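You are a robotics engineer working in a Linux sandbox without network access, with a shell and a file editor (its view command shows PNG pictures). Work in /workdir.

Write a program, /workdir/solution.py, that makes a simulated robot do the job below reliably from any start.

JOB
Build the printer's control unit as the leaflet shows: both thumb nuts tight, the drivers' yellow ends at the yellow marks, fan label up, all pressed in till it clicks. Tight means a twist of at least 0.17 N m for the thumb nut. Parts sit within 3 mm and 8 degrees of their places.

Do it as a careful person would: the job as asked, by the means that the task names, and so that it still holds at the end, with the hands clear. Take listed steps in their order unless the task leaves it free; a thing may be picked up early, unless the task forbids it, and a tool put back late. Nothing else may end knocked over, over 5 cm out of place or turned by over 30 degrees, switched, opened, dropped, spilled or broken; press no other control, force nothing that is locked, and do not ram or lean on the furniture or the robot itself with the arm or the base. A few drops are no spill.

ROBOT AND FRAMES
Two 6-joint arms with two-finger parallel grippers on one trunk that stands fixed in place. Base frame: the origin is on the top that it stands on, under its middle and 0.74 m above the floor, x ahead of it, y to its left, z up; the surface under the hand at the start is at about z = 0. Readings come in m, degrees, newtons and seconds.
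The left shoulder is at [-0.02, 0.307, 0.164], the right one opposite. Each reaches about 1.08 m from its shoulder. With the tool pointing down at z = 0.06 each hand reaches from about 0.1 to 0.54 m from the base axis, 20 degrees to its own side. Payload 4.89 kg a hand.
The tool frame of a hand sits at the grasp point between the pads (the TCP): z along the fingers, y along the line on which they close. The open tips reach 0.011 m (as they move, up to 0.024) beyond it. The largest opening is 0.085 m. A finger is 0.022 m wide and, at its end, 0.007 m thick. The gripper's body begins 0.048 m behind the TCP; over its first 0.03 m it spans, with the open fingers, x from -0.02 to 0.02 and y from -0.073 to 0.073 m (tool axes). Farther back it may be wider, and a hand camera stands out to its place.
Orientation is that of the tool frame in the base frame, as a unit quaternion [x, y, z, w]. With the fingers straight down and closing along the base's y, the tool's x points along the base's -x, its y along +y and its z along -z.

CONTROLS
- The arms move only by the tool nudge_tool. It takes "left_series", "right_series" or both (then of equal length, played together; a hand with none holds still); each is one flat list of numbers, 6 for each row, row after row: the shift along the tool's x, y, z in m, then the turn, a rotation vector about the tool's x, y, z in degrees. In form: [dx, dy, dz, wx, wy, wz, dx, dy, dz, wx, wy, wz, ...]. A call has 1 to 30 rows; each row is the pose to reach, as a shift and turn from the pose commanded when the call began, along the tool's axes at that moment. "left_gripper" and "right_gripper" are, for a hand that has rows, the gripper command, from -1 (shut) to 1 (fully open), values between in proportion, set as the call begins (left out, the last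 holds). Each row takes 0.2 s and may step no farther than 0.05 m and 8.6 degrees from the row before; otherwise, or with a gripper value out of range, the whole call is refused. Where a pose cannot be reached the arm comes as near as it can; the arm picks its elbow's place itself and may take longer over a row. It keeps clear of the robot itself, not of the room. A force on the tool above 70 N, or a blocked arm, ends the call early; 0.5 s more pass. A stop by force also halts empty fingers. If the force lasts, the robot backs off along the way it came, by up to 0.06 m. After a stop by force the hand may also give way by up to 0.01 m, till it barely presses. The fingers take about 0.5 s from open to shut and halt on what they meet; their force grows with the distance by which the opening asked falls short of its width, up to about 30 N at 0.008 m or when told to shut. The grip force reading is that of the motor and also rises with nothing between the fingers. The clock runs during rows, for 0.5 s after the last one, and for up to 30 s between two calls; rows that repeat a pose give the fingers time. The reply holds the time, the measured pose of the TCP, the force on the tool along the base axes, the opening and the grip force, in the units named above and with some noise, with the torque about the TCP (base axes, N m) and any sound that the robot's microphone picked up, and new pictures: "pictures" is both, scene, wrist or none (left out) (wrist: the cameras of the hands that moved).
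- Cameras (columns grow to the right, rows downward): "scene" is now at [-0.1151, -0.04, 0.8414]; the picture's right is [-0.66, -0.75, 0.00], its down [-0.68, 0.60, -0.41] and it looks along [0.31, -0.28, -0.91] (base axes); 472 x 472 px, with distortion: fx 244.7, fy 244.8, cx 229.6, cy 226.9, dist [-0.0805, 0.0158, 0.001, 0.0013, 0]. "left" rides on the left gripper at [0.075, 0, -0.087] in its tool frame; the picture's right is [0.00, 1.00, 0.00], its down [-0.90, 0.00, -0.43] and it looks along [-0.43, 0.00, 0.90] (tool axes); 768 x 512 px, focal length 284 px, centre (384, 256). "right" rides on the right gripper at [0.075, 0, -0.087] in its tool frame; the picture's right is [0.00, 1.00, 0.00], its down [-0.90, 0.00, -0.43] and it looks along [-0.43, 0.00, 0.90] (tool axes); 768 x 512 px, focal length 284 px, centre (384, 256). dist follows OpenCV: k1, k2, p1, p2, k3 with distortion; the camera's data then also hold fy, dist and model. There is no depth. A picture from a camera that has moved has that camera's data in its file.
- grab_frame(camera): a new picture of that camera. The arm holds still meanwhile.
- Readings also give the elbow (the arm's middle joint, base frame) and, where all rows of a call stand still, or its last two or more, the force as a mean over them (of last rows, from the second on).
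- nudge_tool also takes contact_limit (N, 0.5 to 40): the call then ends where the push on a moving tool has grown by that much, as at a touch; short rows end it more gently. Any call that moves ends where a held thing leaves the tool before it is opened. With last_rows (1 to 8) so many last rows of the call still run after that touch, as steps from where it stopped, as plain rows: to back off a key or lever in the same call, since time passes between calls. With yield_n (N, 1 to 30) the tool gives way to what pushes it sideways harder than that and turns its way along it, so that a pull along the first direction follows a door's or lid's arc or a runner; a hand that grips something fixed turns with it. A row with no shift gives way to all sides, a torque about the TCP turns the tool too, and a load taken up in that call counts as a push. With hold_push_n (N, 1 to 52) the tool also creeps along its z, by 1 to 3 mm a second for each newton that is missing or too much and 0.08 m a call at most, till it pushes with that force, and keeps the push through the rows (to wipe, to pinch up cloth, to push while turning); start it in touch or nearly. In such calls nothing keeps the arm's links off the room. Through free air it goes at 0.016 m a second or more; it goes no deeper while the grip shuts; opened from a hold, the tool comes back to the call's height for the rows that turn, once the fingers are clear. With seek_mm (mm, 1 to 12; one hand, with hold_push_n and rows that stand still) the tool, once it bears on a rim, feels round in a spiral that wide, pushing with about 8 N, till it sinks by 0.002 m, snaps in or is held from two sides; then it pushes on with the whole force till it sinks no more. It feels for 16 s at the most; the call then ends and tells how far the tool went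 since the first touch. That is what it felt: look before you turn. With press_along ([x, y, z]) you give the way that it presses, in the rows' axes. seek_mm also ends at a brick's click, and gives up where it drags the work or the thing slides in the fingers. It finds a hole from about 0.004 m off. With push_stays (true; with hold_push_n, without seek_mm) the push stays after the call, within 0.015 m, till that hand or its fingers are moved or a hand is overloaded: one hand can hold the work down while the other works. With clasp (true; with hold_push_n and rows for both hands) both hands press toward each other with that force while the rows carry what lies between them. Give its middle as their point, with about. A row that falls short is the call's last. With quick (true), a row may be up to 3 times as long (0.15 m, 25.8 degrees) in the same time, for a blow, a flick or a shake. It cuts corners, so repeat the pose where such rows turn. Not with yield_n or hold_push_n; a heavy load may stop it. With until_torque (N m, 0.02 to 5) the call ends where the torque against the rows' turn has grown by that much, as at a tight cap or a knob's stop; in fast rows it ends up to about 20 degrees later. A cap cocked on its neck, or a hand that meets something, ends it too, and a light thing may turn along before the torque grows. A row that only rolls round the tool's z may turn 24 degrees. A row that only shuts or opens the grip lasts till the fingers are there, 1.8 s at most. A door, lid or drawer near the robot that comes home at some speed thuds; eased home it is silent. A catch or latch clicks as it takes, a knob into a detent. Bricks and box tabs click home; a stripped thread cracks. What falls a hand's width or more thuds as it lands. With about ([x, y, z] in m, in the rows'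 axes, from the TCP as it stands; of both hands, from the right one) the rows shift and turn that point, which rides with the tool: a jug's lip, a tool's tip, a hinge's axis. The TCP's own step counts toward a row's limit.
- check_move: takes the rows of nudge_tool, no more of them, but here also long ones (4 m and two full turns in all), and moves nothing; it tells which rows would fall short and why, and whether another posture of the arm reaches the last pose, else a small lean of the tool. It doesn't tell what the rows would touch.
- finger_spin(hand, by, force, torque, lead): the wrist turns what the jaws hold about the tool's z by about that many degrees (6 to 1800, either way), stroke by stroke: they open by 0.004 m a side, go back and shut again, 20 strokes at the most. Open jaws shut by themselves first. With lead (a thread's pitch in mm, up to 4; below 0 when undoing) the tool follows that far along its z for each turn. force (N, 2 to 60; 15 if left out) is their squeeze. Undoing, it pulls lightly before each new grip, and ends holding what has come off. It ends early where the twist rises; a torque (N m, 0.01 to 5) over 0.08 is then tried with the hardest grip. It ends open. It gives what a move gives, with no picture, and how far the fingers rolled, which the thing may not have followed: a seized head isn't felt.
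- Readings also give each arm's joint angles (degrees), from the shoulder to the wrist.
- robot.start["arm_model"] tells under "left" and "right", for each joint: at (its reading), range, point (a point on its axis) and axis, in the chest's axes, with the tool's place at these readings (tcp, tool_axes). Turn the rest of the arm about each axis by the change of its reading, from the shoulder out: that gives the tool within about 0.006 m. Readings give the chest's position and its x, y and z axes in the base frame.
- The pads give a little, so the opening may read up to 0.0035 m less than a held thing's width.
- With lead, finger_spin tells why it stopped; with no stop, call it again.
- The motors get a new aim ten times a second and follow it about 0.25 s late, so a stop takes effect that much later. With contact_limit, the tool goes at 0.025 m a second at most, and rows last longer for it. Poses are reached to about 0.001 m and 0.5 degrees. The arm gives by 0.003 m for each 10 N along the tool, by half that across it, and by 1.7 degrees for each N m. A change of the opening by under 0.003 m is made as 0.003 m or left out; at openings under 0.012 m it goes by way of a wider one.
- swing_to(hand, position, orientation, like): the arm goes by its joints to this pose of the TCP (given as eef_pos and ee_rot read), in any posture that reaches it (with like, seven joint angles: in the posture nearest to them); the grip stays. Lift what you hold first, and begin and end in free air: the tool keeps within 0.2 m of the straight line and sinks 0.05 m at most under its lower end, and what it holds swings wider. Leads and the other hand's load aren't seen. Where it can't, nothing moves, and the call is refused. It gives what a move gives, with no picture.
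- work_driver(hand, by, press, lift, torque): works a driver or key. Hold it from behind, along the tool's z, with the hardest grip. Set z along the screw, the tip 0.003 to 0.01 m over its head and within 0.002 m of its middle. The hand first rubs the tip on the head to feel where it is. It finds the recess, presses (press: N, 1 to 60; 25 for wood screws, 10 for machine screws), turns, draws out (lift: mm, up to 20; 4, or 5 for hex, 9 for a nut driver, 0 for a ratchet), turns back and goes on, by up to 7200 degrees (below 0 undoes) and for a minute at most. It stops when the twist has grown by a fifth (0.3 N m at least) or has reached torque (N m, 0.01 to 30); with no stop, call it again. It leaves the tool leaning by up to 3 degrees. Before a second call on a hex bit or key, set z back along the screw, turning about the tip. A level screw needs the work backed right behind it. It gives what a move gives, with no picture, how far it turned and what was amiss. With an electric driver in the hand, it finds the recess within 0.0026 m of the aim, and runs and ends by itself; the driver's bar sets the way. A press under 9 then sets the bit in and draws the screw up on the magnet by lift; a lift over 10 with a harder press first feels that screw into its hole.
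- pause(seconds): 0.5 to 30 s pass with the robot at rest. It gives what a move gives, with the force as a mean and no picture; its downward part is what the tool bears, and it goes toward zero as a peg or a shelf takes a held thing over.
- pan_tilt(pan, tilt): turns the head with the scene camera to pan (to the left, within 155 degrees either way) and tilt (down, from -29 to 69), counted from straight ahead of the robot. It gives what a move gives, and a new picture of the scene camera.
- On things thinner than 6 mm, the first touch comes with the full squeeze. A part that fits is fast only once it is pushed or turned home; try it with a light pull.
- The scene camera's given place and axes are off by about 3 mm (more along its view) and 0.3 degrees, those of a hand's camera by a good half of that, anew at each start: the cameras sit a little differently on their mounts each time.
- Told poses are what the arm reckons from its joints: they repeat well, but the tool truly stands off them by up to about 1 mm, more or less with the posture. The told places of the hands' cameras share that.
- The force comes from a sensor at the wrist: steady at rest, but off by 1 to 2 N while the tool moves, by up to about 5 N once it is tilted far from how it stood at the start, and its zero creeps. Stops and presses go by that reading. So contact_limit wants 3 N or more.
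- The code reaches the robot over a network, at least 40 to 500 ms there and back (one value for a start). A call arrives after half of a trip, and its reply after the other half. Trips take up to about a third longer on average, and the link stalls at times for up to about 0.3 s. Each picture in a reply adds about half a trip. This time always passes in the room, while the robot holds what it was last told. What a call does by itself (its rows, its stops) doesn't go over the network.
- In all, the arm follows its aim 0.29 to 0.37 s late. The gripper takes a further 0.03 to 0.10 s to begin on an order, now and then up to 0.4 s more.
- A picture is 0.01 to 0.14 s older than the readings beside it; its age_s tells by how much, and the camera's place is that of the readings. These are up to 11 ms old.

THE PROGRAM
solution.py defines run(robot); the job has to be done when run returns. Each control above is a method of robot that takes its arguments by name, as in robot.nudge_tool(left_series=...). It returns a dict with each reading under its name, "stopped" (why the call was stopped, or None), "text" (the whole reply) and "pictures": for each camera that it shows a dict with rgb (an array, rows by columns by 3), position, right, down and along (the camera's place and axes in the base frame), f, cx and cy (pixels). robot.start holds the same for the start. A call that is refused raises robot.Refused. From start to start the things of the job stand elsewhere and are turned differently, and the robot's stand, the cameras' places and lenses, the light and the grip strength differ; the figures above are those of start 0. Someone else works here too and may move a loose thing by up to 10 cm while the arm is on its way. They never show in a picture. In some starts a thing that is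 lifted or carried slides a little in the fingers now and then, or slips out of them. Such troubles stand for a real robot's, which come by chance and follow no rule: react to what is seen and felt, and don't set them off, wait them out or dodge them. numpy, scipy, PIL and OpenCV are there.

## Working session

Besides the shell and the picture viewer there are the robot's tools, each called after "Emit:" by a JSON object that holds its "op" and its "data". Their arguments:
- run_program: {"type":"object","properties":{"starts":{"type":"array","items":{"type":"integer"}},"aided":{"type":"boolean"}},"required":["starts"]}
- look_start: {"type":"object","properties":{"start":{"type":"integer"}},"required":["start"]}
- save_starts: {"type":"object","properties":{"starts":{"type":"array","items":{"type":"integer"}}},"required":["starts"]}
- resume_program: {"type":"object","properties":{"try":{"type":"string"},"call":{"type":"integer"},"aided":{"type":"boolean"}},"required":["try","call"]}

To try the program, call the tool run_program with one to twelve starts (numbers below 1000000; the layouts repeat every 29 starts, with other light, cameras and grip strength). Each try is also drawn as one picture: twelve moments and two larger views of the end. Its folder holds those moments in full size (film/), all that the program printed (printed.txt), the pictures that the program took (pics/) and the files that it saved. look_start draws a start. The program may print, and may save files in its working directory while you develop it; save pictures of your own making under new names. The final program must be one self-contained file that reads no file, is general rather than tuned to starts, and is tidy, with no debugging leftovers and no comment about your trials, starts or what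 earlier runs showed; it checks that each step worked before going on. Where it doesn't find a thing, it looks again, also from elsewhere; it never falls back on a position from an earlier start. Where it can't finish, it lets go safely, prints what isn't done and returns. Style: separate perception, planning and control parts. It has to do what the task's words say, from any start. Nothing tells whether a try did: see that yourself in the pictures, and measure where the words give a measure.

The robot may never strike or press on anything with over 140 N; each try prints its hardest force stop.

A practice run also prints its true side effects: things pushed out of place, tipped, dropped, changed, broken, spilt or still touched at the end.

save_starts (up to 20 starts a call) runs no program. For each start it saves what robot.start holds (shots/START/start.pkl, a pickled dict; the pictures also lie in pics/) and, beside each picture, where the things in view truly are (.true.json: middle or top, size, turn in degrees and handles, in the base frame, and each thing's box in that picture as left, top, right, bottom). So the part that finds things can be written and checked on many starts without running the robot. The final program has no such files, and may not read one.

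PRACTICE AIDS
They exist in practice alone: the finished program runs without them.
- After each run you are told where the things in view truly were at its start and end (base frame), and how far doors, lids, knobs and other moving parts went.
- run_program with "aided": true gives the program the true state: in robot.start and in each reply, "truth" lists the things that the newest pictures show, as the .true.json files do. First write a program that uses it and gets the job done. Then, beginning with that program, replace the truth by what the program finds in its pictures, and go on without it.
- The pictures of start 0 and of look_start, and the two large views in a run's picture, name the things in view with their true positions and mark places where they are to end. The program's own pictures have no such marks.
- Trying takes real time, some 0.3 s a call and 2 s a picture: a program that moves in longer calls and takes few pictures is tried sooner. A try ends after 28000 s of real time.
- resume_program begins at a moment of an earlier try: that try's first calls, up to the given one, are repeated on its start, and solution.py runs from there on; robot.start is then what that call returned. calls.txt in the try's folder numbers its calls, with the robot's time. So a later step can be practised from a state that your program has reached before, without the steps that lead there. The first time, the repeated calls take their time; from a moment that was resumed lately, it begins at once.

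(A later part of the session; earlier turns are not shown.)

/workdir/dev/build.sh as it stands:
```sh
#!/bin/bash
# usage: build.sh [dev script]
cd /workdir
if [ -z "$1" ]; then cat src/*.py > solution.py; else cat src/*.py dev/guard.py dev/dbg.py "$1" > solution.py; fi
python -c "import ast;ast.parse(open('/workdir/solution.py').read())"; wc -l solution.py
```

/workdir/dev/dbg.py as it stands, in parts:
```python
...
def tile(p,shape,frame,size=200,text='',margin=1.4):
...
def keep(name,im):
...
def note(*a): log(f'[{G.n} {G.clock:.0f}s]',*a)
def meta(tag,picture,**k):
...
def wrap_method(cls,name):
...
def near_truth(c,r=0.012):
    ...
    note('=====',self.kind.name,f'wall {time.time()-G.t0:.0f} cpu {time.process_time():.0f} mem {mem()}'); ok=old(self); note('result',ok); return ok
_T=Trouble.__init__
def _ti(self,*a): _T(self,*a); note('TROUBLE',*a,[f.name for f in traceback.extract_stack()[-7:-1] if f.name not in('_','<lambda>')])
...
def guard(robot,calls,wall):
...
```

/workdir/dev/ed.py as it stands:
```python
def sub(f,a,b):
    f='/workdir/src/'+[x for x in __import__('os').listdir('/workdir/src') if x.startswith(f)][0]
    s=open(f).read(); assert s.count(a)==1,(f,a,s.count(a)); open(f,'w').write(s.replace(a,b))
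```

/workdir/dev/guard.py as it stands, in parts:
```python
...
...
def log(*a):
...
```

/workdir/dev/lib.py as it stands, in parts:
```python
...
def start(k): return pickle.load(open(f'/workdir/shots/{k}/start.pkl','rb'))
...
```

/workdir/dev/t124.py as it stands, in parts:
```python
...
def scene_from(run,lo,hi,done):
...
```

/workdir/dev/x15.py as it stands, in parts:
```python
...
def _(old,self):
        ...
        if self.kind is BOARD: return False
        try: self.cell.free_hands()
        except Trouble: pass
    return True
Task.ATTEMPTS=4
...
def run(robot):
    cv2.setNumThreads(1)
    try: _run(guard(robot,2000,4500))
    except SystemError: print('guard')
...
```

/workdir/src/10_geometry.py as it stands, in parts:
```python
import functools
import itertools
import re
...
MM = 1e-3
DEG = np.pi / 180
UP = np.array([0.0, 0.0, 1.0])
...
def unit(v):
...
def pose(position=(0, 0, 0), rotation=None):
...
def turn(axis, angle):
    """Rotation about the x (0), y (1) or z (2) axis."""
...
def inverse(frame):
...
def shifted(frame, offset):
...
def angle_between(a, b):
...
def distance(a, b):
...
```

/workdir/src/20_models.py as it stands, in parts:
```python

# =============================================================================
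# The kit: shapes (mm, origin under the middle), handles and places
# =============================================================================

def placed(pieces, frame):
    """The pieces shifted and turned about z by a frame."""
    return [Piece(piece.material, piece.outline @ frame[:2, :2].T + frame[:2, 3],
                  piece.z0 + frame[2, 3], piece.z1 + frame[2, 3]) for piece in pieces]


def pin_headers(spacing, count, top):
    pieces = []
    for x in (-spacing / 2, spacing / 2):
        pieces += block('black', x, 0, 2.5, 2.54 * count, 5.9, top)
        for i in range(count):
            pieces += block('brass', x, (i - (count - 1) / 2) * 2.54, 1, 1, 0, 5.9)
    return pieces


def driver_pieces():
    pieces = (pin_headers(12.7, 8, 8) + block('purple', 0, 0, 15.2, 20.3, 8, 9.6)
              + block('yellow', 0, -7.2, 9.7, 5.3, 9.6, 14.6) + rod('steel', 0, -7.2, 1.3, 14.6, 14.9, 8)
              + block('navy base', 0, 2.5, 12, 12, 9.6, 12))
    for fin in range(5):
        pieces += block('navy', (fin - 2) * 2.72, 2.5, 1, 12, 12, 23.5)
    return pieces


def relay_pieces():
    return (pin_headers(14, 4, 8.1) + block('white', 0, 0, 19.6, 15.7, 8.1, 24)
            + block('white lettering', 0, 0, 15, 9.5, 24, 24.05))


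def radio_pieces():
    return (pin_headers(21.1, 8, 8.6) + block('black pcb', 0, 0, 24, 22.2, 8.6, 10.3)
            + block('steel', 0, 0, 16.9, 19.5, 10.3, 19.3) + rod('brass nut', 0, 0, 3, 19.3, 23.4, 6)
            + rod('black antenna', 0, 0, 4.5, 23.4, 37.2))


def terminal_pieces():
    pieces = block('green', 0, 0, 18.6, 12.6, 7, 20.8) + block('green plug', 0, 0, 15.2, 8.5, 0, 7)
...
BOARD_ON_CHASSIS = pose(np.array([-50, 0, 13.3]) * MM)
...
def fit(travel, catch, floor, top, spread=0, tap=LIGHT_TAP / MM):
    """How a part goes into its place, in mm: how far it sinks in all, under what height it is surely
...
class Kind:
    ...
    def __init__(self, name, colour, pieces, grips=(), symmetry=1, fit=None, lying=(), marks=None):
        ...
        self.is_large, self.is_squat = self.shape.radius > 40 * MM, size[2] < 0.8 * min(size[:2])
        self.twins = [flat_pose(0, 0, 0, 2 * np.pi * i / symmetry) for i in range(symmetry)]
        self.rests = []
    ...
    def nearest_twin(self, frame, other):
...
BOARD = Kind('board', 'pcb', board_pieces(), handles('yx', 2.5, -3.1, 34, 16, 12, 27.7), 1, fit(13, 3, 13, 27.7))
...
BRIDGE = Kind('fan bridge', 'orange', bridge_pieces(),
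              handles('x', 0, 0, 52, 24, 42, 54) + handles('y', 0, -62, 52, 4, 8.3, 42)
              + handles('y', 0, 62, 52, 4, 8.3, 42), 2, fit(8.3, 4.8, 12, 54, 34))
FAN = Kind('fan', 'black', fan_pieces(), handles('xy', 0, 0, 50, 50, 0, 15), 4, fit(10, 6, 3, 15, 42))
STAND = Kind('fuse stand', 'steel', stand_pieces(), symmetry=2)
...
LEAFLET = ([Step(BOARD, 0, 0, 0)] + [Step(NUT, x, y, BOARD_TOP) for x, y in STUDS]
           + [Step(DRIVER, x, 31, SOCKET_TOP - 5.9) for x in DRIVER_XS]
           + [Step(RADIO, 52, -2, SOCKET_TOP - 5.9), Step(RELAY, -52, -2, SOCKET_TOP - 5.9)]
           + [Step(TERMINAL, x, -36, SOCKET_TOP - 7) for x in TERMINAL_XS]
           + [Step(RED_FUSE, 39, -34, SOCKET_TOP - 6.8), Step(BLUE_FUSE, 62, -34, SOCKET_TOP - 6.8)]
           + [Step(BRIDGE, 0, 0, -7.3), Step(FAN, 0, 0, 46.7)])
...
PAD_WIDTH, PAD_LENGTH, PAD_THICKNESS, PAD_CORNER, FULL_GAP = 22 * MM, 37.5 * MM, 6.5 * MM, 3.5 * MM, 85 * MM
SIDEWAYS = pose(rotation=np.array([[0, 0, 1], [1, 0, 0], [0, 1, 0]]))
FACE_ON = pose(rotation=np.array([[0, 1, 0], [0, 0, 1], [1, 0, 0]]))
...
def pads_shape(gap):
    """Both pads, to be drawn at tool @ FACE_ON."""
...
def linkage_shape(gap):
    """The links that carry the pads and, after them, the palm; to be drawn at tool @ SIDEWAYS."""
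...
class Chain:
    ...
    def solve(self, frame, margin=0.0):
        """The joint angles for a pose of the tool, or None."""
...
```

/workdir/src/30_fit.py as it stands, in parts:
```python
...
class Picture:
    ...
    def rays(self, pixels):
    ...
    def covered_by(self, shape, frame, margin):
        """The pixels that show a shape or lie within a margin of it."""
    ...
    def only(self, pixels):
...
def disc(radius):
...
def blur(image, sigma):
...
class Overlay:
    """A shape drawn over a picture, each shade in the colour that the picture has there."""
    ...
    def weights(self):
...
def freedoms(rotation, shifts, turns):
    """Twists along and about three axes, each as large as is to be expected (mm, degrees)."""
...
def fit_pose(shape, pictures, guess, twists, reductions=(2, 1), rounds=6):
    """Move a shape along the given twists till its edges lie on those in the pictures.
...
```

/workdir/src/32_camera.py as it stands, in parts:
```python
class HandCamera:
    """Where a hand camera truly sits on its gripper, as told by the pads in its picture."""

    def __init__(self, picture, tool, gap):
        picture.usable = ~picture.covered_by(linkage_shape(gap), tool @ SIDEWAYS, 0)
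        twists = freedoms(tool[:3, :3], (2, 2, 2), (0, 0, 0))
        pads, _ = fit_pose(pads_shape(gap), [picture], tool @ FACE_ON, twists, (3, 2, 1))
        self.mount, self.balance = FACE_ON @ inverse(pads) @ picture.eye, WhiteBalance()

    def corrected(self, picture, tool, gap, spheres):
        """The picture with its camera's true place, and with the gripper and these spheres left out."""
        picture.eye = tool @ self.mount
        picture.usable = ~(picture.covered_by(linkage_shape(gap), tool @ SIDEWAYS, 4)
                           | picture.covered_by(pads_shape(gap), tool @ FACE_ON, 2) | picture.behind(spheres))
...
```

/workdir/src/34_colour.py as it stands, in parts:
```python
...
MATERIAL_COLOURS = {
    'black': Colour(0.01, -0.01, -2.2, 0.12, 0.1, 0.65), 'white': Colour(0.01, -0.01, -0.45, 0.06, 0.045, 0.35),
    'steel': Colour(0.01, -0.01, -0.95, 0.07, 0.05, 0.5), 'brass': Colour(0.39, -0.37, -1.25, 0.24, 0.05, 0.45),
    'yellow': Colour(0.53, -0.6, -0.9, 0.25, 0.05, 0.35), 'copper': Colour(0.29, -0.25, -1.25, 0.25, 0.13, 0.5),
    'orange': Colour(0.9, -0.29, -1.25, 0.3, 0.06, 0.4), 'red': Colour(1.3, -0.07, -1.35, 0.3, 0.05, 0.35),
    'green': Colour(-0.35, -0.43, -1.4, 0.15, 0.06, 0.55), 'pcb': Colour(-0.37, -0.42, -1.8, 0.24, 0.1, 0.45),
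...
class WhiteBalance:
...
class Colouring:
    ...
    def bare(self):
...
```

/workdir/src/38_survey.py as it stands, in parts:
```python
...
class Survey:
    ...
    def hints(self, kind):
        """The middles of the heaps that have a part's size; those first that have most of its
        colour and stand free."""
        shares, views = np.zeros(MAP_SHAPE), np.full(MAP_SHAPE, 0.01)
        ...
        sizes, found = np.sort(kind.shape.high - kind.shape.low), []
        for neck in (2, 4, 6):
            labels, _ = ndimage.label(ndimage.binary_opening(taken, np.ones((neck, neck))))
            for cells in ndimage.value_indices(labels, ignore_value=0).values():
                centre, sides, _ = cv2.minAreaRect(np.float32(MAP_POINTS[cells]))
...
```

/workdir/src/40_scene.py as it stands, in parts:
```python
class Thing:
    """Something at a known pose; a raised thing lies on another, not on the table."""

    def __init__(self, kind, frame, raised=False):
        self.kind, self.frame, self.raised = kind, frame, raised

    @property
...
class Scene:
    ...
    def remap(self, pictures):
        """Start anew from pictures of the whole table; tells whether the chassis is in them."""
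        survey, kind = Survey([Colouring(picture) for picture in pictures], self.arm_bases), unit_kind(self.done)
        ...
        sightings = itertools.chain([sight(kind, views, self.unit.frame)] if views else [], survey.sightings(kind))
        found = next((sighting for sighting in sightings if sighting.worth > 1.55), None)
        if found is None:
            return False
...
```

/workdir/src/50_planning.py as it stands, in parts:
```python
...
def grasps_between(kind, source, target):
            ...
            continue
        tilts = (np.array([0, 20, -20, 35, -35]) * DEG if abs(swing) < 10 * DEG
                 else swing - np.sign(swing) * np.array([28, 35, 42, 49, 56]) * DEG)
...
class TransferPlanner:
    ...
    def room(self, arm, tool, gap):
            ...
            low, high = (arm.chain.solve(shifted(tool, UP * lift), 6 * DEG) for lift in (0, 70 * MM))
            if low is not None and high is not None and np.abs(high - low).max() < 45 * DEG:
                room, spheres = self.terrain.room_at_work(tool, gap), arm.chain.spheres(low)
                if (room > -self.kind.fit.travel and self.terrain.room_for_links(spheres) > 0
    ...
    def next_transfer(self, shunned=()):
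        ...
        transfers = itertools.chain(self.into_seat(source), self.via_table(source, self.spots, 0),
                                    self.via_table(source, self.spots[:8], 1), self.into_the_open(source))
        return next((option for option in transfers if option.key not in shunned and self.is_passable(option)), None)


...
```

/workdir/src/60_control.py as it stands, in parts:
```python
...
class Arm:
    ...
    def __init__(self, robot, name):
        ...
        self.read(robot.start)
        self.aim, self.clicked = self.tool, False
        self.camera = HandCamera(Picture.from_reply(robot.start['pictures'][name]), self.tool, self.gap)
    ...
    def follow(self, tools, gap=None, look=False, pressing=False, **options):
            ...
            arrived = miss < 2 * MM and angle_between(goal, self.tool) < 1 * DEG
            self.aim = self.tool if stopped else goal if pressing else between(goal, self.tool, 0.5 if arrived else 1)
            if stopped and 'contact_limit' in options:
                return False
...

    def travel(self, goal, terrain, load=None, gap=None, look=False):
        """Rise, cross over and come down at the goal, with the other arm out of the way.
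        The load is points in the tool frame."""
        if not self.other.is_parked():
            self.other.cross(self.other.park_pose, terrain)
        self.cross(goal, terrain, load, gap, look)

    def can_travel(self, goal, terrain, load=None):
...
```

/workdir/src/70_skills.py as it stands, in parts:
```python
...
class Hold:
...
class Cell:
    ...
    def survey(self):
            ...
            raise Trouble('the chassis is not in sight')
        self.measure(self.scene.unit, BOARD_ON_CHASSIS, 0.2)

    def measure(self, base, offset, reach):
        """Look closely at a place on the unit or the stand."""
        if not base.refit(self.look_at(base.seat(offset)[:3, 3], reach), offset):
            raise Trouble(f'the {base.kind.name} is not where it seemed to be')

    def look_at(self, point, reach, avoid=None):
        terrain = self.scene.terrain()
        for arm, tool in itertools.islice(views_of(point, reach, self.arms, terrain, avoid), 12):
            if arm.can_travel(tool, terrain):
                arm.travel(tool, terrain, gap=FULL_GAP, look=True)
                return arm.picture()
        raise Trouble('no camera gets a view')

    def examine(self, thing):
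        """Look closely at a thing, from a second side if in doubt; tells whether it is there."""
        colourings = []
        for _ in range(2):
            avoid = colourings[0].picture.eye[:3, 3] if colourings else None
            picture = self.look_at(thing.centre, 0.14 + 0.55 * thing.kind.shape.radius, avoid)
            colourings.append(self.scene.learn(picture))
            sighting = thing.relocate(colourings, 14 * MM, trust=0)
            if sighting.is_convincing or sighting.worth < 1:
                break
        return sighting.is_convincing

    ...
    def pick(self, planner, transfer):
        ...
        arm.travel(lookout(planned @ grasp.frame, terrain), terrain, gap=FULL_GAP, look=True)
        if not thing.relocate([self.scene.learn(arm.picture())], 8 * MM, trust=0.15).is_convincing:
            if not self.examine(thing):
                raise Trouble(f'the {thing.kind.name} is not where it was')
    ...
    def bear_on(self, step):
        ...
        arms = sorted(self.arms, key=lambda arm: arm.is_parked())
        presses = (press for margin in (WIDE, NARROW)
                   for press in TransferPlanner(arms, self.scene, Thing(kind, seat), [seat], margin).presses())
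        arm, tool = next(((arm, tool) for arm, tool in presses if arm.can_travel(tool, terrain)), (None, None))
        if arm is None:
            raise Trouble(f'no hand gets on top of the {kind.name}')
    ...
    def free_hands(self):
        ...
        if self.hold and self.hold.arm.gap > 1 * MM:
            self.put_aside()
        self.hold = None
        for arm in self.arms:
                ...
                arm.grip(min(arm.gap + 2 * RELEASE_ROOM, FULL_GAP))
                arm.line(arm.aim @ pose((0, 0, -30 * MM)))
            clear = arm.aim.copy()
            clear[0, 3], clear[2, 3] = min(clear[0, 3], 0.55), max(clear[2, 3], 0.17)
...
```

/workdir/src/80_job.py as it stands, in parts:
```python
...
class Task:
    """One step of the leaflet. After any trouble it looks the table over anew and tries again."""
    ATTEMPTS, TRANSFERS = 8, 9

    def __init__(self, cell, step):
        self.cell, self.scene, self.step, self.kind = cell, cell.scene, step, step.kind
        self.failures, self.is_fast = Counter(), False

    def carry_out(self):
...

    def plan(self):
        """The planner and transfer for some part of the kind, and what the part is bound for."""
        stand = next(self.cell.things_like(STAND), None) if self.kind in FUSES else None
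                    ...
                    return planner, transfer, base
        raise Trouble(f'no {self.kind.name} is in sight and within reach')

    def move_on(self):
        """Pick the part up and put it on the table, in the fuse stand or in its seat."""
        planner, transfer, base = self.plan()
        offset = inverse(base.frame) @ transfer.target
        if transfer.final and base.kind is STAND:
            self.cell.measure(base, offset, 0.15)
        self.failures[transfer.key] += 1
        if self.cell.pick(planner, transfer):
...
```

```bash
cd /workdir; cp -r src src_v2; cat > /tmp/e1.py <<'EOF'
exec(open('/workdir/dev/ed.py').read())
sub('32','''    """Where a hand camera truly sits on its gripper, as told by the pads in its picture."""

    def __init__(self, picture, tool, gap):
        picture.usable = ~picture.covered_by(linkage_shape(gap), tool @ SIDEWAYS, 0)
        twists = freedoms(tool[:3, :3], (2, 2, 2), (0, 0, 0))
        pads, _ = fit_pose(pads_shape(gap), [picture], tool @ FACE_ON, twists, (3, 2, 1))
        self.mount, self.balance = FACE_ON @ inverse(pads) @ picture.eye, WhiteBalance()
''','''    """Where a hand camera truly sits on its gripper, as told by the open pads in its first pictures."""

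    def __init__(self, picture, tool, gap):
        self.mounts, self.weights, self.balance = [], [], WhiteBalance()
        self.calibrate(picture, tool, gap)

    def calibrate(self, picture, tool, gap):
        view = picture.only(~picture.covered_by(linkage_shape(gap), tool @ SIDEWAYS, 0))
        twists = freedoms(tool[:3, :3], (2, 2, 2), (0, 0, 0))
        pads, likeness = fit_pose(pads_shape(gap), [view], tool @ FACE_ON, twists, (3, 2, 1))
        self.mounts.append(FACE_ON @ inverse(pads) @ picture.eye)
        self.weights.append(max(likeness, 0.01) ** 12)
        self.mount = np.average(self.mounts, 0, self.weights)
''')
sub('32','''        picture.eye = tool @ self.mount
''','''        if gap > FULL_GAP - 1 * MM and len(self.mounts) < 12:
            self.calibrate(picture, tool, gap)
        picture.eye = tool @ self.mount
''')
# hints
sub('38','''        """The middles of the heaps that have a part's size; those first that have most of its
        colour and stand free."""''','''        """The middles of the heaps, and of the patches of a part's colour, that have its size; those
        first that have most of its colour and stand free."""''')
sub('38','''        for neck in (2, 4, 6):
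            labels, _ = ndimage.label(ndimage.binary_opening(taken, np.ones((neck, neck))))
''','''        patches = cv2.morphologyEx(taken * (shares > 0.4 * views), cv2.MORPH_CLOSE, disc(int(0.14 * sizes[2] / MAP_CELL)))
        for mask, neck in ((taken, 2), (taken, 4), (taken, 6), (patches, 2)):
            labels, _ = ndimage.label(ndimage.binary_opening(mask, np.ones((neck, neck))))
''')
# scene
sub('40','''    """Something at a known pose; a raised thing lies on another, not on the table."""

    def __init__(self, kind, frame, raised=False):
        self.kind, self.frame, self.raised = kind, frame, raised
''','''    """Something at a known pose. A raised thing stands in the fuse stand, a stray has fallen on the unit."""

    def __init__(self, kind, frame, raised=False, stray=False):
        self.kind, self.frame, self.raised, self.stray = kind, frame, raised, stray
''')
sub('40','''        """Start anew from pictures of the whole table; tells whether the chassis is in them."""''','''        """Start anew from pictures of the whole table; tells whether the chassis is known.
        If it can't be made out, something may have fallen on it."""''')
sub('40','''        found = next((sighting for sighting in sightings if sighting.worth > 1.55), None)
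''','''        found = next((sighting for sighting in sightings if sighting.worth > 1.55), self.unit)
''')
# planning
sub('50','np.array([0, 20, -20, 35, -35]) * DEG if','np.array([0, 20, -20, 35, -35, 45, -45]) * DEG if')
sub('50','''            if low is not None and high is not None and np.abs(high - low).max() < 45 * DEG:
''','''            barred = any(self.margin >= margin and distance(tool, other) < 12 * MM and angle_between(tool, other) < 9 * DEG
                         for margin, other in arm.barred)
            if not barred and low is not None and high is not None and np.abs(high - low).max() < 45 * DEG:
''')
sub('50','''                                    self.via_table(source, self.spots[:8], 1), self.into_the_open(source))
        return next((option for option in transfers if option.key not in shunned and self.is_passable(option)), None)
''','''                                    self.via_table(source, self.spots[:8], 1))
        ways = (self.into_the_open(source), transfers)
        transfers = itertools.chain(*ways[::1 if self.thing.stray and not self.kind.is_large else -1])
        return next((option for option in transfers if option.key not in shunned and self.is_passable(option)), None)

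    def out_of_the_way(self):
        """A transfer that clears the place where the part is now; or None."""
        spots = [spot for spot in self.spots if np.linalg.norm(spot - self.thing.centre[:2]) > 0.16]
        transfers = (transfer for stops in (0, 1) for transfer in self.via_table(self.thing.frame, spots, stops))
        return next(filter(self.is_passable, transfers), None)
''')
# control
sub('60',"self.aim, self.clicked = self.tool, False","self.aim, self.clicked, self.barred = self.tool, False, []")
sub('60','''            self.aim = self.tool if stopped else goal if pressing else between(goal, self.tool, 0.5 if arrived else 1)
''','''            halted = stopped or 'out of reach' in self.reply['text']
            self.aim = self.tool if halted else goal if pressing else between(goal, self.tool, 0.5 if arrived else 1)
''')
sub('60','''    def travel(self, goal, terrain, load=None, gap=None, look=False):
        """Rise, cross over and come down at the goal, with the other arm out of the way.
        The load is points in the tool frame."""
        if not self.other.is_parked():
            self.other.cross(self.other.park_pose, terrain)
        self.cross(goal, terrain, load, gap, look)
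''','''    def park(self, terrain):
        if not self.is_parked():
            self.cross(self.park_pose, terrain)

    def travel(self, goal, terrain, load=None, gap=None, look=False):
        """Rise, cross over and come down at the goal, with the other arm out of the way.
        The load is points in the tool frame."""
        self.other.park(terrain)
        self.cross(goal, terrain, load, gap, look)
''')
open('/workdir/src/60_control.py','a').write('''
    def first_refused(self, path):
        """The index of the first pose of a path that the robot's own check finds out of reach, or None."""
        rows, swing = [], np.zeros(3)
        for move in (inverse(self.aim) @ tool for tool in path):
            short = Rotation.from_matrix(move[:3, :3]).as_rotvec(degrees=True)
            long = short * (1 - 360 / (np.linalg.norm(short) + 1e-9))
            swing = short if np.linalg.norm(short - swing) < np.linalg.norm(long - swing) else long
            rows += [*move[:3, 3].tolist(), *swing.tolist()]
        try:
            refusal = re.search(r'fall short: row (\\d+)', self.robot.check_move(**{self.name + '_series': rows})['text'])
        except self.robot.Refused:
            return None
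        return refusal and int(refusal[1]) - 1

    def rehearse(self, goals, terrain, margin):
        """Whether the robot's own check lets the tool work at one or two poses; one that fails is barred."""
        self.other.park(terrain)
        path, play = [self.aim], max(margin, 0) / 2 * np.array([(1, 0, -0.7), (-0.5, 0.9, -0.7), (-0.5, -0.9, -0.7)])
        for goal in goals:
            route = plan_route(self.chain, path[-1], goal, terrain, hand_points(FULL_GAP), self.other.parked, LAST_RESORT)
            route = route or [goal]
            path += [route[i] for i in np.linspace(0, len(route) - 1, 9).astype(int)]
            path += [goal, *(shifted(goal, shift) for shift in play), route[-1]]
        number, row = divmod(self.first_refused(path[1:]) or 0, 14)
        if row >= 8:
            self.barred.append((margin, goals[number]))
        return row < 8

    def back_out(self, way):
        """Move the hand a little along a way or, where the robot's body doesn't allow that, away from it."""
        outward = unit((self.tool[:3, 3] - self.chain.shoulder) * (1, 1, 0))
        goals = [shifted(self.aim, 30 * MM * step) for step in (way, UP + outward, UP / 2 + 2 * outward, -self.aim[:3, 2])]
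        self.line(next((goal for goal in goals if self.first_refused([goal]) is None), goals[0]))
''')
# skills
sub('70','''        self.measure(self.scene.unit, BOARD_ON_CHASSIS, 0.2)

    def measure(self, base, offset, reach):
        """Look closely at a place on the unit or the stand."""
        if not base.refit(self.look_at(base.seat(offset)[:3, 3], reach), offset):
            raise Trouble(f'the {base.kind.name} is not where it seemed to be')

    def look_at(self, point, reach, avoid=None):
        terrain = self.scene.terrain()
        for arm, tool in itertools.islice(views_of(point, reach, self.arms, terrain, avoid), 12):
            if arm.can_travel(tool, terrain):
                arm.travel(tool, terrain, gap=FULL_GAP, look=True)
                return arm.picture()
        raise Trouble('no camera gets a view')

    def examine(self, thing):
        """Look closely at a thing, from a second side if in doubt; tells whether it is there."""
        colourings = []
        for _ in range(2):
            avoid = colourings[0].picture.eye[:3, 3] if colourings else None
            picture = self.look_at(thing.centre, 0.14 + 0.55 * thing.kind.shape.radius, avoid)
            colourings.append(self.scene.learn(picture))
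''','''        self.measure(self.scene.unit, BOARD_ON_CHASSIS, 0.2)

    def measure(self, base, offset, reach):
        """Look closely at a place on the unit or the stand; tells whether it is there."""
        _, picture = next(self.looks_at(base.seat(offset)[:3, 3], reach))
        return base.refit(picture, offset)

    def looks_at(self, point, reach):
        """(arm, picture) from about this far above a point, and then from a second side."""
        terrain, avoid = self.scene.terrain(), None
        for _ in range(2):
            views = itertools.islice(views_of(point, reach, self.arms, terrain, avoid), 12)
            arm, tool = next(((arm, tool) for arm, tool in views if arm.can_travel(tool, terrain)), (None, None))
            if arm is None:
                raise Trouble('no camera gets a view')
            arm.travel(tool, terrain, gap=FULL_GAP, look=True)
            picture = arm.picture()
            avoid = picture.eye[:3, 3]
            yield arm, picture

    def examine(self, thing):
        """Look closely at a thing, from a second side if in doubt; tells whether it is there."""
        colourings = []
        for _, picture in self.looks_at(thing.centre, thing.kind.viewing_distance):
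            colourings.append(self.scene.learn(picture))
''')
sub('20','''        self.twins = [flat_pose''','''        self.viewing_distance = 0.14 + 0.55 * self.shape.radius
        self.twins = [flat_pose''')
sub('70','''        if not thing.relocate([self.scene.learn(arm.picture())], 8 * MM, trust=0.15).is_convincing:
''','''        if not (thing.stray or thing.relocate([self.scene.learn(arm.picture())], 8 * MM, trust=0.15).is_convincing):
''')
sub('70','''        presses = (press for margin in (WIDE, NARROW)
                   for press in TransferPlanner(arms, self.scene, Thing(kind, seat), [seat], margin).presses())
        arm, tool = next(((arm, tool) for arm, tool in presses if arm.can_travel(tool, terrain)), (None, None))
''','''        presses = ((arm, tool) for margin in (WIDE, NARROW)
                   for arm, tool in TransferPlanner(arms, self.scene, Thing(kind, seat), [seat], margin).presses()
                   if arm.can_travel(tool, terrain) and arm.rehearse([tool], terrain, margin))
        arm, tool = next(presses, (None, None))
''')
sub('70','''            self.put_aside()
''','''            self.hold.arm.back_out(UP)
            self.put_aside()
''')
sub('70',"                arm.line(arm.aim @ pose((0, 0, -30 * MM)))\n","                arm.back_out(-arm.aim[:3, 2])\n")
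open('/workdir/src/70_skills.py','a').write('''

class Watch:
    """Two views of the unit from before a step, by which a part is found that falls on it."""

    def __init__(self, cell):
        self.cell, base = cell, cell.scene.unit
        self.views = [(arm, inverse(base.frame) @ arm.aim, picture) for arm, picture in cell.looks_at(base.centre, 0.26)]

    def stray(self, kind):
        """The part that has come to lie on the unit, or None."""
        base, terrain, changes = self.cell.scene.unit, self.cell.scene.terrain(), []
        for arm, offset, earlier in self.views:
            arm.travel(base.frame @ offset, terrain, gap=FULL_GAP, look=True)
            changes.append(Change(arm.picture(), earlier, base))
        centre = centre_of_change(kind, changes)
        if centre is None:
            return None
        pictures = [picture for _, picture in self.cell.looks_at(centre, kind.viewing_distance)]
        return Thing(kind, fit_stray(kind, changes, pictures, centre), stray=True)
''')
open('/workdir/src/42_stray.py','w').write('''

# =============================================================================
# Perception: a part that has fallen on the unit
# =============================================================================

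def differences(image, earlier, region):
    """The pixels of a region in which an image differs from an earlier one of nearly the same view."""
    new, old = (np.log(blur(np.float32(rgb), 0.9) + 25) for rgb in (image, earlier))
    warp = np.eye(2, 3, dtype=np.float32)
    with contextlib.suppress(cv2.error):
        _, warp = cv2.findTransformECC(new.mean(2), old.mean(2), warp.copy(), cv2.MOTION_EUCLIDEAN,
                                       (cv2.TERM_CRITERIA_COUNT, 25, 0), np.uint8(region), 5)
    old = cv2.warpAffine(old, warp, old.shape[1::-1], flags=cv2.INTER_LINEAR | cv2.WARP_INVERSE_MAP)
    old += np.median((new - old)[region], 0)
    excess = np.maximum(cv2.erode(old, disc(1)) - new, new - cv2.dilate(old, disc(1))).max(2)
    changed = cv2.morphologyEx(np.uint8(region & (excess > 0.1)), cv2.MORPH_CLOSE, disc(2))
    return cv2.morphologyEx(changed, cv2.MORPH_OPEN, disc(1)) > 0


class Change(Colouring):
    """A picture of the unit, in which only what is new since an earlier one speaks for a part."""

    def __init__(self, picture, earlier, base):
        super().__init__(picture)
        region = picture.covered_by(base.kind.shape, base.frame, 25) & picture.usable & earlier.usable
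        self.changed = differences(picture.rgb, earlier.rgb, region) & ~self.bare()
        self.colours += len(self.tones) * ~self.changed

    def evidence(self, material):
        odds = super().evidence(material)
        new, old = (odds + 0.7, np.minimum(odds, 0) - 0.5) if material in MATERIAL_COLOURS else (0 * odds - 0.7, 0 * odds)
        return np.append(new * self.is_real, old * self.is_real)


def centre_of_change(kind, changes):
    """The point that the largest changed patch of each picture shows; None if they are too small for a part."""
    normal, pull, sizes = np.zeros((3, 3)), np.zeros(3), np.sort(kind.shape.high - kind.shape.low)
    for change in changes:
        picture = change.picture
        labels, _ = ndimage.label(cv2.morphologyEx(np.uint8(change.changed), cv2.MORPH_CLOSE, disc(4)))
        patch = max(ndimage.value_indices(labels, ignore_value=0).values(), key=lambda cells: len(cells[0]), default=[[]])
        if len(patch[0]) * (picture.eye[2, 3] / picture.focal) ** 2 < 0.35 * sizes[0] * sizes[1]:
            return None
        ray = unit(picture.rays(np.mean(patch, 1)[::-1]))
        across = np.eye(3) - np.outer(ray, ray)
        normal, pull = normal + across, pull + across @ picture.eye[:3, 3]
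    centre = np.linalg.solve(normal, pull)
    return centre if -20 * MM < centre[2] < 0.12 else None


def fit_stray(kind, changes, pictures, centre):
    """The pose of a part that lies anyhow near a point: searched by the changes, then fitted to close pictures."""
    def score(frame, shifts):
        return sum(change.scores(kind.shape, frame, shifts) for change in changes)

    rotations = [turn(2, yaw * DEG) @ rest[:3, :3] for rest in kind.rests for yaw in range(0, 360, 10)]
    if not kind.is_large:
        rotations += list(Rotation.random(600, 0).as_matrix())
    shifts = (np.moveaxis(np.indices((7, 7, 7)), 0, -1).reshape(-1, 3) - 3) * (0.1, 0.1, 0.16) * min(kind.shape.radius, 0.05)
    options = []
    for rotation in rotations:
        frame = pose(centre - rotation @ kind.shape.centre, rotation)
        scores = score(frame, shifts)
        options.append((scores.max(), shifted(frame, shifts[np.argmax(scores)])))
    options.sort(key=lambda option: -option[0])
    guesses = []
    for _, frame in options[:120]:
        if all(angle_between(kind.nearest_twin(frame, other), other) > 30 * DEG for other in guesses):
            guesses.append(frame)
    twists, views = freedoms(np.eye(3), (4, 4, 4), (15, 15, 15)), pictures + [change.picture for change in changes]
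    fits = [fit_pose(kind.marks, views, guess, twists, (4, 2, 1) if kind.is_large else (2, 1)) for guess in guesses[:12]]
    return max(fits, key=lambda fit: fit[1] + 0.4 * score(fit[0], np.zeros((1, 3)))[0] / abs(options[0][0]))[0]
''')
sub('10','import functools\n','import contextlib\nimport functools\n')
# job
sub('80','''        self.failures, self.is_fast = Counter(), False
''','''        self.failures, self.misses, self.is_fast, self.watch = Counter(), 0, False, None
''')
sub('80','''                    self.cell.free_hands()
                    self.cell.survey()
''','''                    self.look_round()
                self.watch = self.watch or Watch(self.cell)
''')
sub('80','''    def plan(self):
''','''    def look_round(self):
        self.cell.free_hands()
        self.cell.survey()
        if self.watch and self.step not in self.scene.done and (stray := self.watch.stray(self.kind)):
            self.scene.loose.append(stray)

    def plan(self):
''')
sub('80','''        raise Trouble(f'no {self.kind.name} is in sight and within reach')

    def move_on(self):
        """Pick the part up and put it on the table, in the fuse stand or in its seat."""
        planner, transfer, base = self.plan()
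        offset = inverse(base.frame) @ transfer.target
        if transfer.final and base.kind is STAND:
            self.cell.measure(base, offset, 0.15)
''','''        self.misses += 1
        if self.misses == 2 and self.kind not in (BRIDGE, FAN):
            self.shift_bridge()
        raise Trouble(f'no {self.kind.name} is in sight and within reach')

    def shift_bridge(self):
        """Set the loose bridge down elsewhere, as the part may lie under it."""
        seats = [self.scene.unit.seat(step.seat) for step in LEAFLET if step.kind is BRIDGE]
        for bridge in itertools.islice(self.cell.things_like(BRIDGE), 1):
            planner = TransferPlanner(self.cell.arms, self.scene, bridge, seats, WIDE)
            if (transfer := planner.out_of_the_way()) and self.cell.pick(planner, transfer):
                self.cell.set_down(transfer.target)

    def move_on(self):
        """Pick the part up and put it on the table, in the fuse stand or in its seat."""
        for _ in range(self.REHEARSALS):
            planner, transfer, base = self.plan()
            goals = [place @ transfer.grasp.frame for place in (planner.thing.frame, transfer.target)]
            if transfer.arm.rehearse(goals, planner.whole_terrain, planner.margin):
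                break
        offset = inverse(base.frame) @ transfer.target
        if transfer.final and base.kind is STAND and not self.cell.measure(base, offset, 0.15):
            raise Trouble('the fuse stand is not where it seemed to be')
''')
sub('80',"ATTEMPTS, TRANSFERS = 8, 9","ATTEMPTS, TRANSFERS, REHEARSALS = 8, 9, 16")
EOF
python /tmp/e1.py && dev/build.sh && cat dev/lib.py | head -30; grep -n "shoulder" src/20_models.py; grep -n "def chassis_pieces" -A22 src/20_models.py
```

```text
2409 solution.py
import sys,json,glob,time,pickle,os
sys.path.insert(0,'/workdir/dev')
import vw
from truth import truth
for _f in sorted(glob.glob('/workdir/src/*.py')): exec(compile(open(_f).read(),_f,'exec'))
np.set_printoptions(precision=3,suppress=True,linewidth=170)
def start(k): return pickle.load(open(f'/workdir/shots/{k}/start.pkl','rb'))
def unpack(t): return Picture(t[0],t[1],t[2],t[3],t[4])
def data(path):
    D=[(tag,h,unpack(p),S,e) for tag,h,p,S,e in pickle.load(open(path,'rb'))]; B={'left':WhiteBalance(),'right':WhiteBalance()}
    for d in D: d[2].usable=d[2].usable&~d[2].behind(d[3]); d[2].balance=B[d[1]]; B[d[1]].learn(d[2])
    return D
def u8(x): return (np.clip(x,0,1)*255).astype(np.uint8)
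CHASSIS=unit_kind([])
KINDS={k.name:k for k in (CHASSIS,BOARD,NUT,DRIVER,RADIO,RELAY,TERMINAL,RED_FUSE,BLUE_FUSE,BRIDGE,FAN)}
def tile(p,shape,frame,size=150,text='',margin=1.25,edges=True):
    l,t,r,b=p.window(shape,frame,2,clip=False); h=int(max(r-l,b-t)*margin/2)+2; cu,cv=(l+r)//2,(t+b)//2
    w=(cu-h,cv-h,cu+h,cv+h); f=max(1,int(np.ceil(size/(2*h))))
    M=np.array([[f,0,-w[0]*f+(f-1)/2],[0,f,-w[1]*f+(f-1)/2]],float)
    im=cv2.warpAffine(u8((p.rgb/255.)**0.8),M,(2*h*f,2*h*f),flags=cv2.INTER_CUBIC)
    if edges:
        sh,_=p.draw(shape,frame,w,f); e=(sh!=np.roll(sh,1,0))|(sh!=np.roll(sh,1,1))
        im[e]=(im[e]*0.45+np.array([255,0,255])*0.55).astype(np.uint8)
    im=cv2.resize(im,(size,size),interpolation=cv2.INTER_AREA)
    cv2.putText(im,text,(2,10),0,0.35,(255,255,0),1); return im
def survey_data(k):
    D=[d for d in data(sorted(glob.glob(f'/workdir/runs/0[01][8923]_start{k}/data.pkl'))[-1]) if d[0]=='survey']; T={}
    for t in truth(k)+[t for d in D if isinstance(d[4],list) for t in d[4]]: T[t['name'],tuple(t['centre'])]=t
    return [d[2] for d in D],list(T.values())
TRUE_NAME={'board':'control board','thumb nut':'thumb nut','driver':'stepper driver','radio':'radio module','relay':'relay','terminal block':'terminal block','red fuse':'blade fuse','blue fuse':'blade fuse','fan bridge':'fan bridge','fan':'board fan'}
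345:        self.shoulder = np.add(start['chest position'], model['point'][0])
359:        wrist = self.shoulder + plane @ self._joints_in_plane(q)[2]
364:        wrist = frame[:3, 3] - self.TOOL * frame[:3, 2] - self.shoulder
394:        plane, aside = pose(self.shoulder, turn(2, self.side * q[0])), np.array([0, self.side * self.OFFSET, 0])
128:def chassis_pieces():
129-    return (block('steel', 0, 0, 304, 144.6, 0, 4) + placed(fixture_pieces(), BOARD_ON_CHASSIS)
130-            + block('steel supply', 107.2, 7.7, 70.5, 112.2, 4, 40) + block('white', 107.7, -20.5, 60.6, 43.2, 40, 40.05)
131-            + block('black', 107.5, -53, 58, 10, 4, 17))
132-
133-
134-def grounded(shape, rotation):
135-    """The pose in which a turned shape touches the table, with its centre of mass over the origin."""
136-    x, y, _ = rotation @ shape.mass_centre
137-    return pose((-x, -y, -np.min(shape.vertices @ rotation[2])), rotation)
138-
139-
140-def resting_poses(shape, lying):
141-    """The ways in which a shape can lie: upright, in the given turns (axis, degrees) and however
142-    else its outline allows."""
143-    turns = [(0, 0)] + [(axis, angle * DEG) for axis, angle in lying]
144-    for axis in (0, 1):
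145-        plane = [1 - axis, 2]
146-        hull = cv2.convexHull(np.float32(shape.vertices[:, plane] / MM))[:, 0] * MM
147-        for a, b in zip(hull, np.roll(hull, -1, 0)):
148-            along, up = unit(b - a), np.zeros(3)
149-            foot = np.dot(shape.mass_centre[plane] - a, along)
150-            up[plane] = unit(shape.mass_centre[plane] - a - foot * along)
```

```bash
cd /workdir; python - <<'EOF'
s=open('dev/dbg.py').read()
s=s.replace("_T=Trouble.__init__","""@wrap_method(Arm,'rehearse')
def _(old,self,goals,terrain,margin):
    ok=old(self,goals,terrain,margin)
    if not ok: note('BARRED',self.name,margin,self.barred[-1][1][:3,3],'lean',round(lean_of(self.barred[-1][1])/DEG))
    return ok
@wrap_method(Arm,'first_refused')
def _(old,self,path):
    r=old(self,path)
    if r is not None: note('refused row',r,'of',len(path))
    return r
@wrap_method(Watch,'__init__')
def _(old,self,cell):
    old(self,cell); self.n=G.n; meta('watch',self.views[-1][2])
@wrap_method(Watch,'stray')
def _(old,self,kind):
    n=G.n; t=time.time(); th=old(self,kind); sc=self.cell.scene
    meta('stray',self.views[-1][2],kind=kind.name,watch=self.n,first=n,unit=sc.unit.frame,steps=[ALL.index(s) for s in sc.done],frame=th and th.frame)
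    note('stray',kind.name,th and (th.centre,np.round(th.frame[2,:3],2),near_truth(th.centre,0.02)),f'{time.time()-t:.0f}s'); return th
_fs=fit_stray
def fit_stray(kind,changes,pictures,centre):
    f=_fs(kind,changes,pictures,centre)
    for p in pictures: keep('stray',tile(p,kind.shape,f,200,f'{G.n} {Overlay(p,kind.marks,f).likeness():.2f}',2))
    return f
_T=Trouble.__init__""")
open('dev/dbg.py','w').write(s)
EOF
cat > dev/x16.py <<'EOF'
_run=run
ALL=list(LEAFLET)
LEAFLET[:]=[ALL[i] for i in (0,1,3,8,9,10,13,15,16)]
RNG=None; DROPPED=set()
@wrap_method(Task,'carry_out')
def _(old,self):
    if not old(self):
        print('FAILED',self.kind.name)
        if self.kind is BOARD: return False
        try: self.cell.free_hands()
        except Trouble: pass
    return True
@wrap_method(Cell,'insert')
def _(old,self,base,offset):
    h=self.hold
    if base is self.scene.unit and h.kind.name not in DROPPED:
        DROPPED.add(h.kind.name)
        for _ in range(20):
            place=base.seat(offset); place=shifted(place,(base.centre-place[:3,3])*(0.25,0.25,0)+RNG.uniform(-0.035,0.035,3)*(1,1,0))
            if h.arm.can_travel(h.tool_for(place,0.05),self.scene.terrain(),h.points()): break
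        h.carry(place,self.scene.terrain()); h.arm.grip(FULL_GAP); self.hold=None
        raise Trouble('dropped on purpose')
    return old(self,base,offset)
@wrap_method(Task,'look_round')
def _(old,self):
    if self.watch and self.step not in self.scene.done:
        self.cell.free_hands()
        self.scene.loose=[t for t in self.scene.loose if not t.stray]
        if stray:=self.watch.stray(self.kind): self.scene.loose.append(stray)
        else: self.cell.survey()
    else: old(self)
Task.ATTEMPTS=4
def run(robot):
    global RNG
    cv2.setNumThreads(1); RNG=np.random.default_rng(int(robot.start['pictures']['left']['rgb'].sum()))
    try: _run(guard(robot,2000,1000))
    except SystemError: print('guard')
    except Exception: log(traceback.format_exc()); print(traceback.format_exc()[-300:])
    note('END',f'wall {time.time()-G.t0:.0f} cpu {time.process_time():.0f} mem {mem()}')
EOF
sed -i 's/guard(robot,2000,4500)/guard(robot,2000,3300)/' dev/x15.py
dev/build.sh dev/x16.py; timeout 200 python dev/t124.py; grep -n "def unit_kind" -A12 src/20_models.py
```

```text
2591 solution.py
9 [array([ 0.539, -0.466,  0.   ])]
9 [array([0.436, 0.488, 0.   ]), array([ 0.584, -0.488,  0.   ]), array([ 0.594, -0.54 ,  0.   ]), array([0.594, 0.204, 0.   ]), array([0.609, 0.392, 0.   ]), array([0.632, 0.222, 0.   ]), array([0.626, 0.446, 0.   ]), array([0.65 , 0.418, 0.   ])] [('fan bridge', array([ 0.463, -0.668,  0.031])), ('fuse stand', array([ 0.401, -0.219,  0.005]))]
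254:def unit_kind(steps):
255-    """The chassis with the parts of these steps on it."""
256-    parts = [piece for step in steps for piece in placed(step.kind.shape.pieces, step.seat)
257-             if step.kind is BOARD or piece.z1 > BOARD_ON_CHASSIS[2, 3] + (SOCKET_TOP + 0.1) * MM]
258-    marks = [piece for piece in fixture_pieces() if not (parts and piece.material == 'steel line')]
259-    return Kind('chassis', 'steel', chassis_pieces() + parts, marks=placed(marks, BOARD_ON_CHASSIS) + parts)
260-
261-
262-# =============================================================================
263-# The robot: gripper geometry and arm kinematics
264-# =============================================================================
265-
266-PAD_WIDTH, PAD_LENGTH, PAD_THICKNESS, PAD_CORNER, FULL_GAP = 22 * MM, 37.5 * MM, 6.5 * MM, 3.5 * MM, 85 * MM
```

```bash
cd /workdir; cat > dev/t126.py <<'EOF'
__name__='x'; exec(open('/workdir/dev/t124.py').read())
sc,P=scene_from('025_start201',16,28,[]); sv=sc.survey; kind=BOARD
shares, views = np.zeros(MAP_SHAPE), np.full(MAP_SHAPE, 0.01)
for colouring in sv.colourings:
    picture, matches = colouring.picture, np.uint8(colouring.evidence(kind.colour) > 0)
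    shares += onto_map(picture, matches[colouring.colours], LEVELS[1]); views += onto_map(picture, np.uint8(picture.usable), LEVELS[1])
taken=~sv.free[:OVERHANG].all(0)&sv.seen&sv.stock
im=np.dstack([taken*120,shares/views*255,np.clip(views*30,0,255)]).astype(np.uint8)[50:160,220:350]
a=cv2.resize(im,None,fx=5,fy=5,interpolation=cv2.INTER_NEAREST)
b=np.vstack([cv2.resize(np.where(p.usable[...,None],p.rgb,p.rgb//3),(412,275)) for p in P[1:3]])
cv2.imwrite('/workdir/v/a.png',np.hstack([a,b])[...,::-1]); print(BOARD.shape.high-BOARD.shape.low)
EOF
python dev/t126.py
```

```text
[0.17  0.1   0.028]
```

View /workdir/v/a.png

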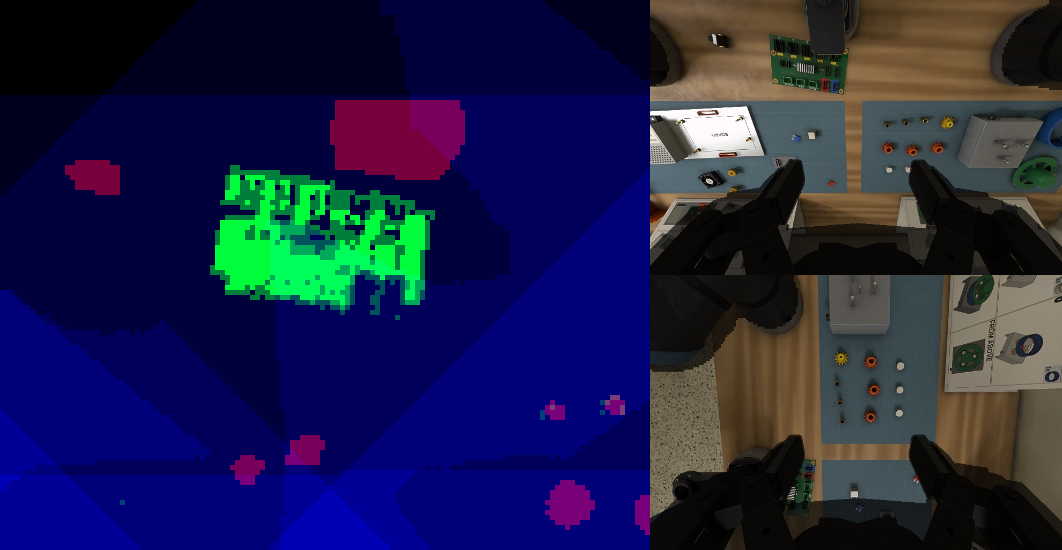

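Emit:
{"op": "run_program", "data": {"starts": [183,196], "aided": true}}

```text
start 183: the program ran to its end; ended at 187 s after 49 calls; force stops 0; side effects: none; picture: runs/026_start183/film.png
truly, at the start (base frame, m): controller chassis middle [0.329, -0.432, 0.02], turned -91.0 degrees; control board middle [0.187, -0.162, 0.014], turned 114.0 degrees; stepper driver middle [0.207, -0.638, 0.007], turned 166.0 degrees; stepper driver middle [0.329, -0.628, 0.007], turned -116.0 degrees; stepper driver middle [0.337, -0.741, 0.007], turned -156.0 degrees; terminal block middle [0.212, -0.683, 0.007], turned -111.0 degrees; terminal block middle [0.339, -0.811, 0.007], turned 177.0 degrees; terminal block middle [0.181, -0.457, 0.007], turned 106.0 degrees; blade fuse middle [0.197, -0.331, 0.003], turned -72.0 degrees; blade fuse middle [0.488, -0.189, 0.003], turned 92.0 degrees; relay middle [0.44, -0.305, 0.008], turned 78.0 degrees; radio module middle [0.472, -0.357, 0.009], turned 92.0 degrees; thumb nut middle [0.451, -0.418, 0.009], turned 109.0 degrees; thumb nut middle [0.471, -0.234, 0.009], turned -22.0 degrees; fan bridge middle [0.543, -0.728, 0.026], turned -17.0 degrees; board fan middle [0.465, -0.491, 0.008], turned -139.0 degrees
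truly, at the end (base frame, m): controller chassis middle [0.329, -0.432, 0.02], turned -91.0 degrees; control board middle [0.33, -0.382, 0.028], turned -91.0 degrees; stepper driver middle [0.207, -0.638, 0.007], turned 166.0 degrees; stepper driver middle [0.127, -0.558, 0.012], turned -96.0 degrees; stepper driver middle [0.151, -0.709, 0.007], turned -100.0 degrees; stepper driver middle [0.329, -0.628, 0.007], turned -116.0 degrees; stepper driver middle [0.337, -0.741, 0.007], turned -156.0 degrees; terminal block middle [0.212, -0.683, 0.007], turned -111.0 degrees; terminal block middle [0.339, -0.811, 0.007], turned 177.0 degrees; terminal block middle [0.181, -0.457, 0.007], turned 106.0 degrees; blade fuse middle [0.197, -0.331, 0.003], turned -72.0 degrees; relay middle [0.44, -0.305, 0.008], turned 78.0 degrees; radio module middle [0.472, -0.357, 0.009], turned 92.0 degrees; thumb nut middle [0.451, -0.418, 0.009], turned 109.0 degrees; thumb nut middle [0.471, -0.234, 0.009], turned -22.0 degrees; fan bridge middle [0.543, -0.728, 0.026], turned -17.0 degrees
board: dropped on purpose
thumb nut: no way for the left arm
thumb nut: no way for the left arm
thumb nut: no way for the left arm
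thumb nut: no way for the left arm
FAILED thumb nut
driver: no way for the left arm
driver: no way for the left arm
driver: no way for the left arm
driver: no way for the left arm
FAILED driver
radio: no way for the left arm
radio: no way for the left arm
radio: no way for the left arm
radio: no way for the left arm
FAILED radio
relay: no way for the left arm
relay: no way for the left arm
relay: no way for the left arm
relay: no way for the left arm
FAILED relay
terminal block: no way for the left arm
terminal block: no way for the left arm
terminal block: no way for the left arm
terminal block: no way for the left arm
FAILED terminal block
red fuse: no way for the left arm
red fuse: no way for the left arm
red fuse: no way for the left arm
red fuse: no way for the left arm
FAILED red fuse
fan bridge: no way for the left arm
fan bridge: no way for the left arm
fan bridge: no way for the left arm
fan bridge: no way for the left arm
FAILED fan bridge
fan: no way for the left arm
fan: no way for the left arm
fan: no way for the left arm
fan: no way for the left arm
FAILED fan
The control unit is built.

start 196: the program ran to its end; ended at 707 s after 204 calls; force stops 0; side effects: none; picture: runs/026_start196/film.png
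truly, at the start (base frame, m): controller chassis middle [0.241, -0.362, 0.02], turned -90.0 degrees; control board middle [0.062, -0.131, 0.014], turned -175.0 degrees; stepper driver middle [0.21, -0.601, 0.007], turned 93.0 degrees; stepper driver middle [0.152, -0.636, 0.007], turned -20.0 degrees; stepper driver middle [0.15, -0.763, 0.007], turned -35.0 degrees; stepper driver middle [0.287, -0.605, 0.007], turned 91.0 degrees; stepper driver middle [0.263, -0.741, 0.007], turned -31.0 degrees; terminal block middle [0.407, -0.326, 0.007], turned -78.0 degrees; terminal block middle [0.435, -0.598, 0.007], turned 51.0 degrees; terminal block middle [0.354, -0.422, 0.007], turned -162.0 degrees; blade fuse middle [0.426, -0.07, 0.003], turned -178.0 degrees; blade fuse middle [0.361, -0.242, 0.003], turned -10.0 degrees; relay middle [0.313, -0.081, 0.008], turned 129.0 degrees; radio module middle [0.389, 0.022, 0.009], turned 9.0 degrees; thumb nut middle [0.459, -0.335, 0.009], turned 2.0 degrees; thumb nut middle [0.413, -0.216, 0.009], turned 97.0 degrees
truly, at the end (base frame, m): controller chassis middle [0.241, -0.362, 0.02], turned -90.0 degrees; control board middle [0.242, -0.313, 0.028], turned -90.0 degrees; stepper driver middle [0.21, -0.601, 0.007], turned 93.0 degrees; stepper driver middle [0.152, -0.636, 0.007], turned -20.0 degrees; stepper driver middle [0.301, -0.596, 0.012], turned -149.0 degrees; terminal block middle [0.407, -0.326, 0.007], turned -78.0 degrees; terminal block middle [0.435, -0.598, 0.007], turned 51.0 degrees; terminal block middle [0.354, -0.422, 0.007], turned -162.0 degrees; blade fuse middle [0.426, -0.07, 0.003], turned -178.0 degrees; blade fuse middle [0.361, -0.242, 0.003], turned -10.0 degrees; relay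 middle [0.313, -0.081, 0.008], turned 129.0 degrees; radio module middle [0.389, 0.022, 0.009], turned 9.0 degrees; thumb nut middle [0.459, -0.335, 0.009], turned 2.0 degrees; thumb nut middle [0.198, -0.234, 0.025], turned 37.0 degrees; fan bridge middle [0.408, -0.7, 0.026], turned 118.0 degrees; board fan middle [0.405, -0.493, 0.008], turned 4.0 degrees
board: dropped on purpose
thumb nut: dropped on purpose
guard
```

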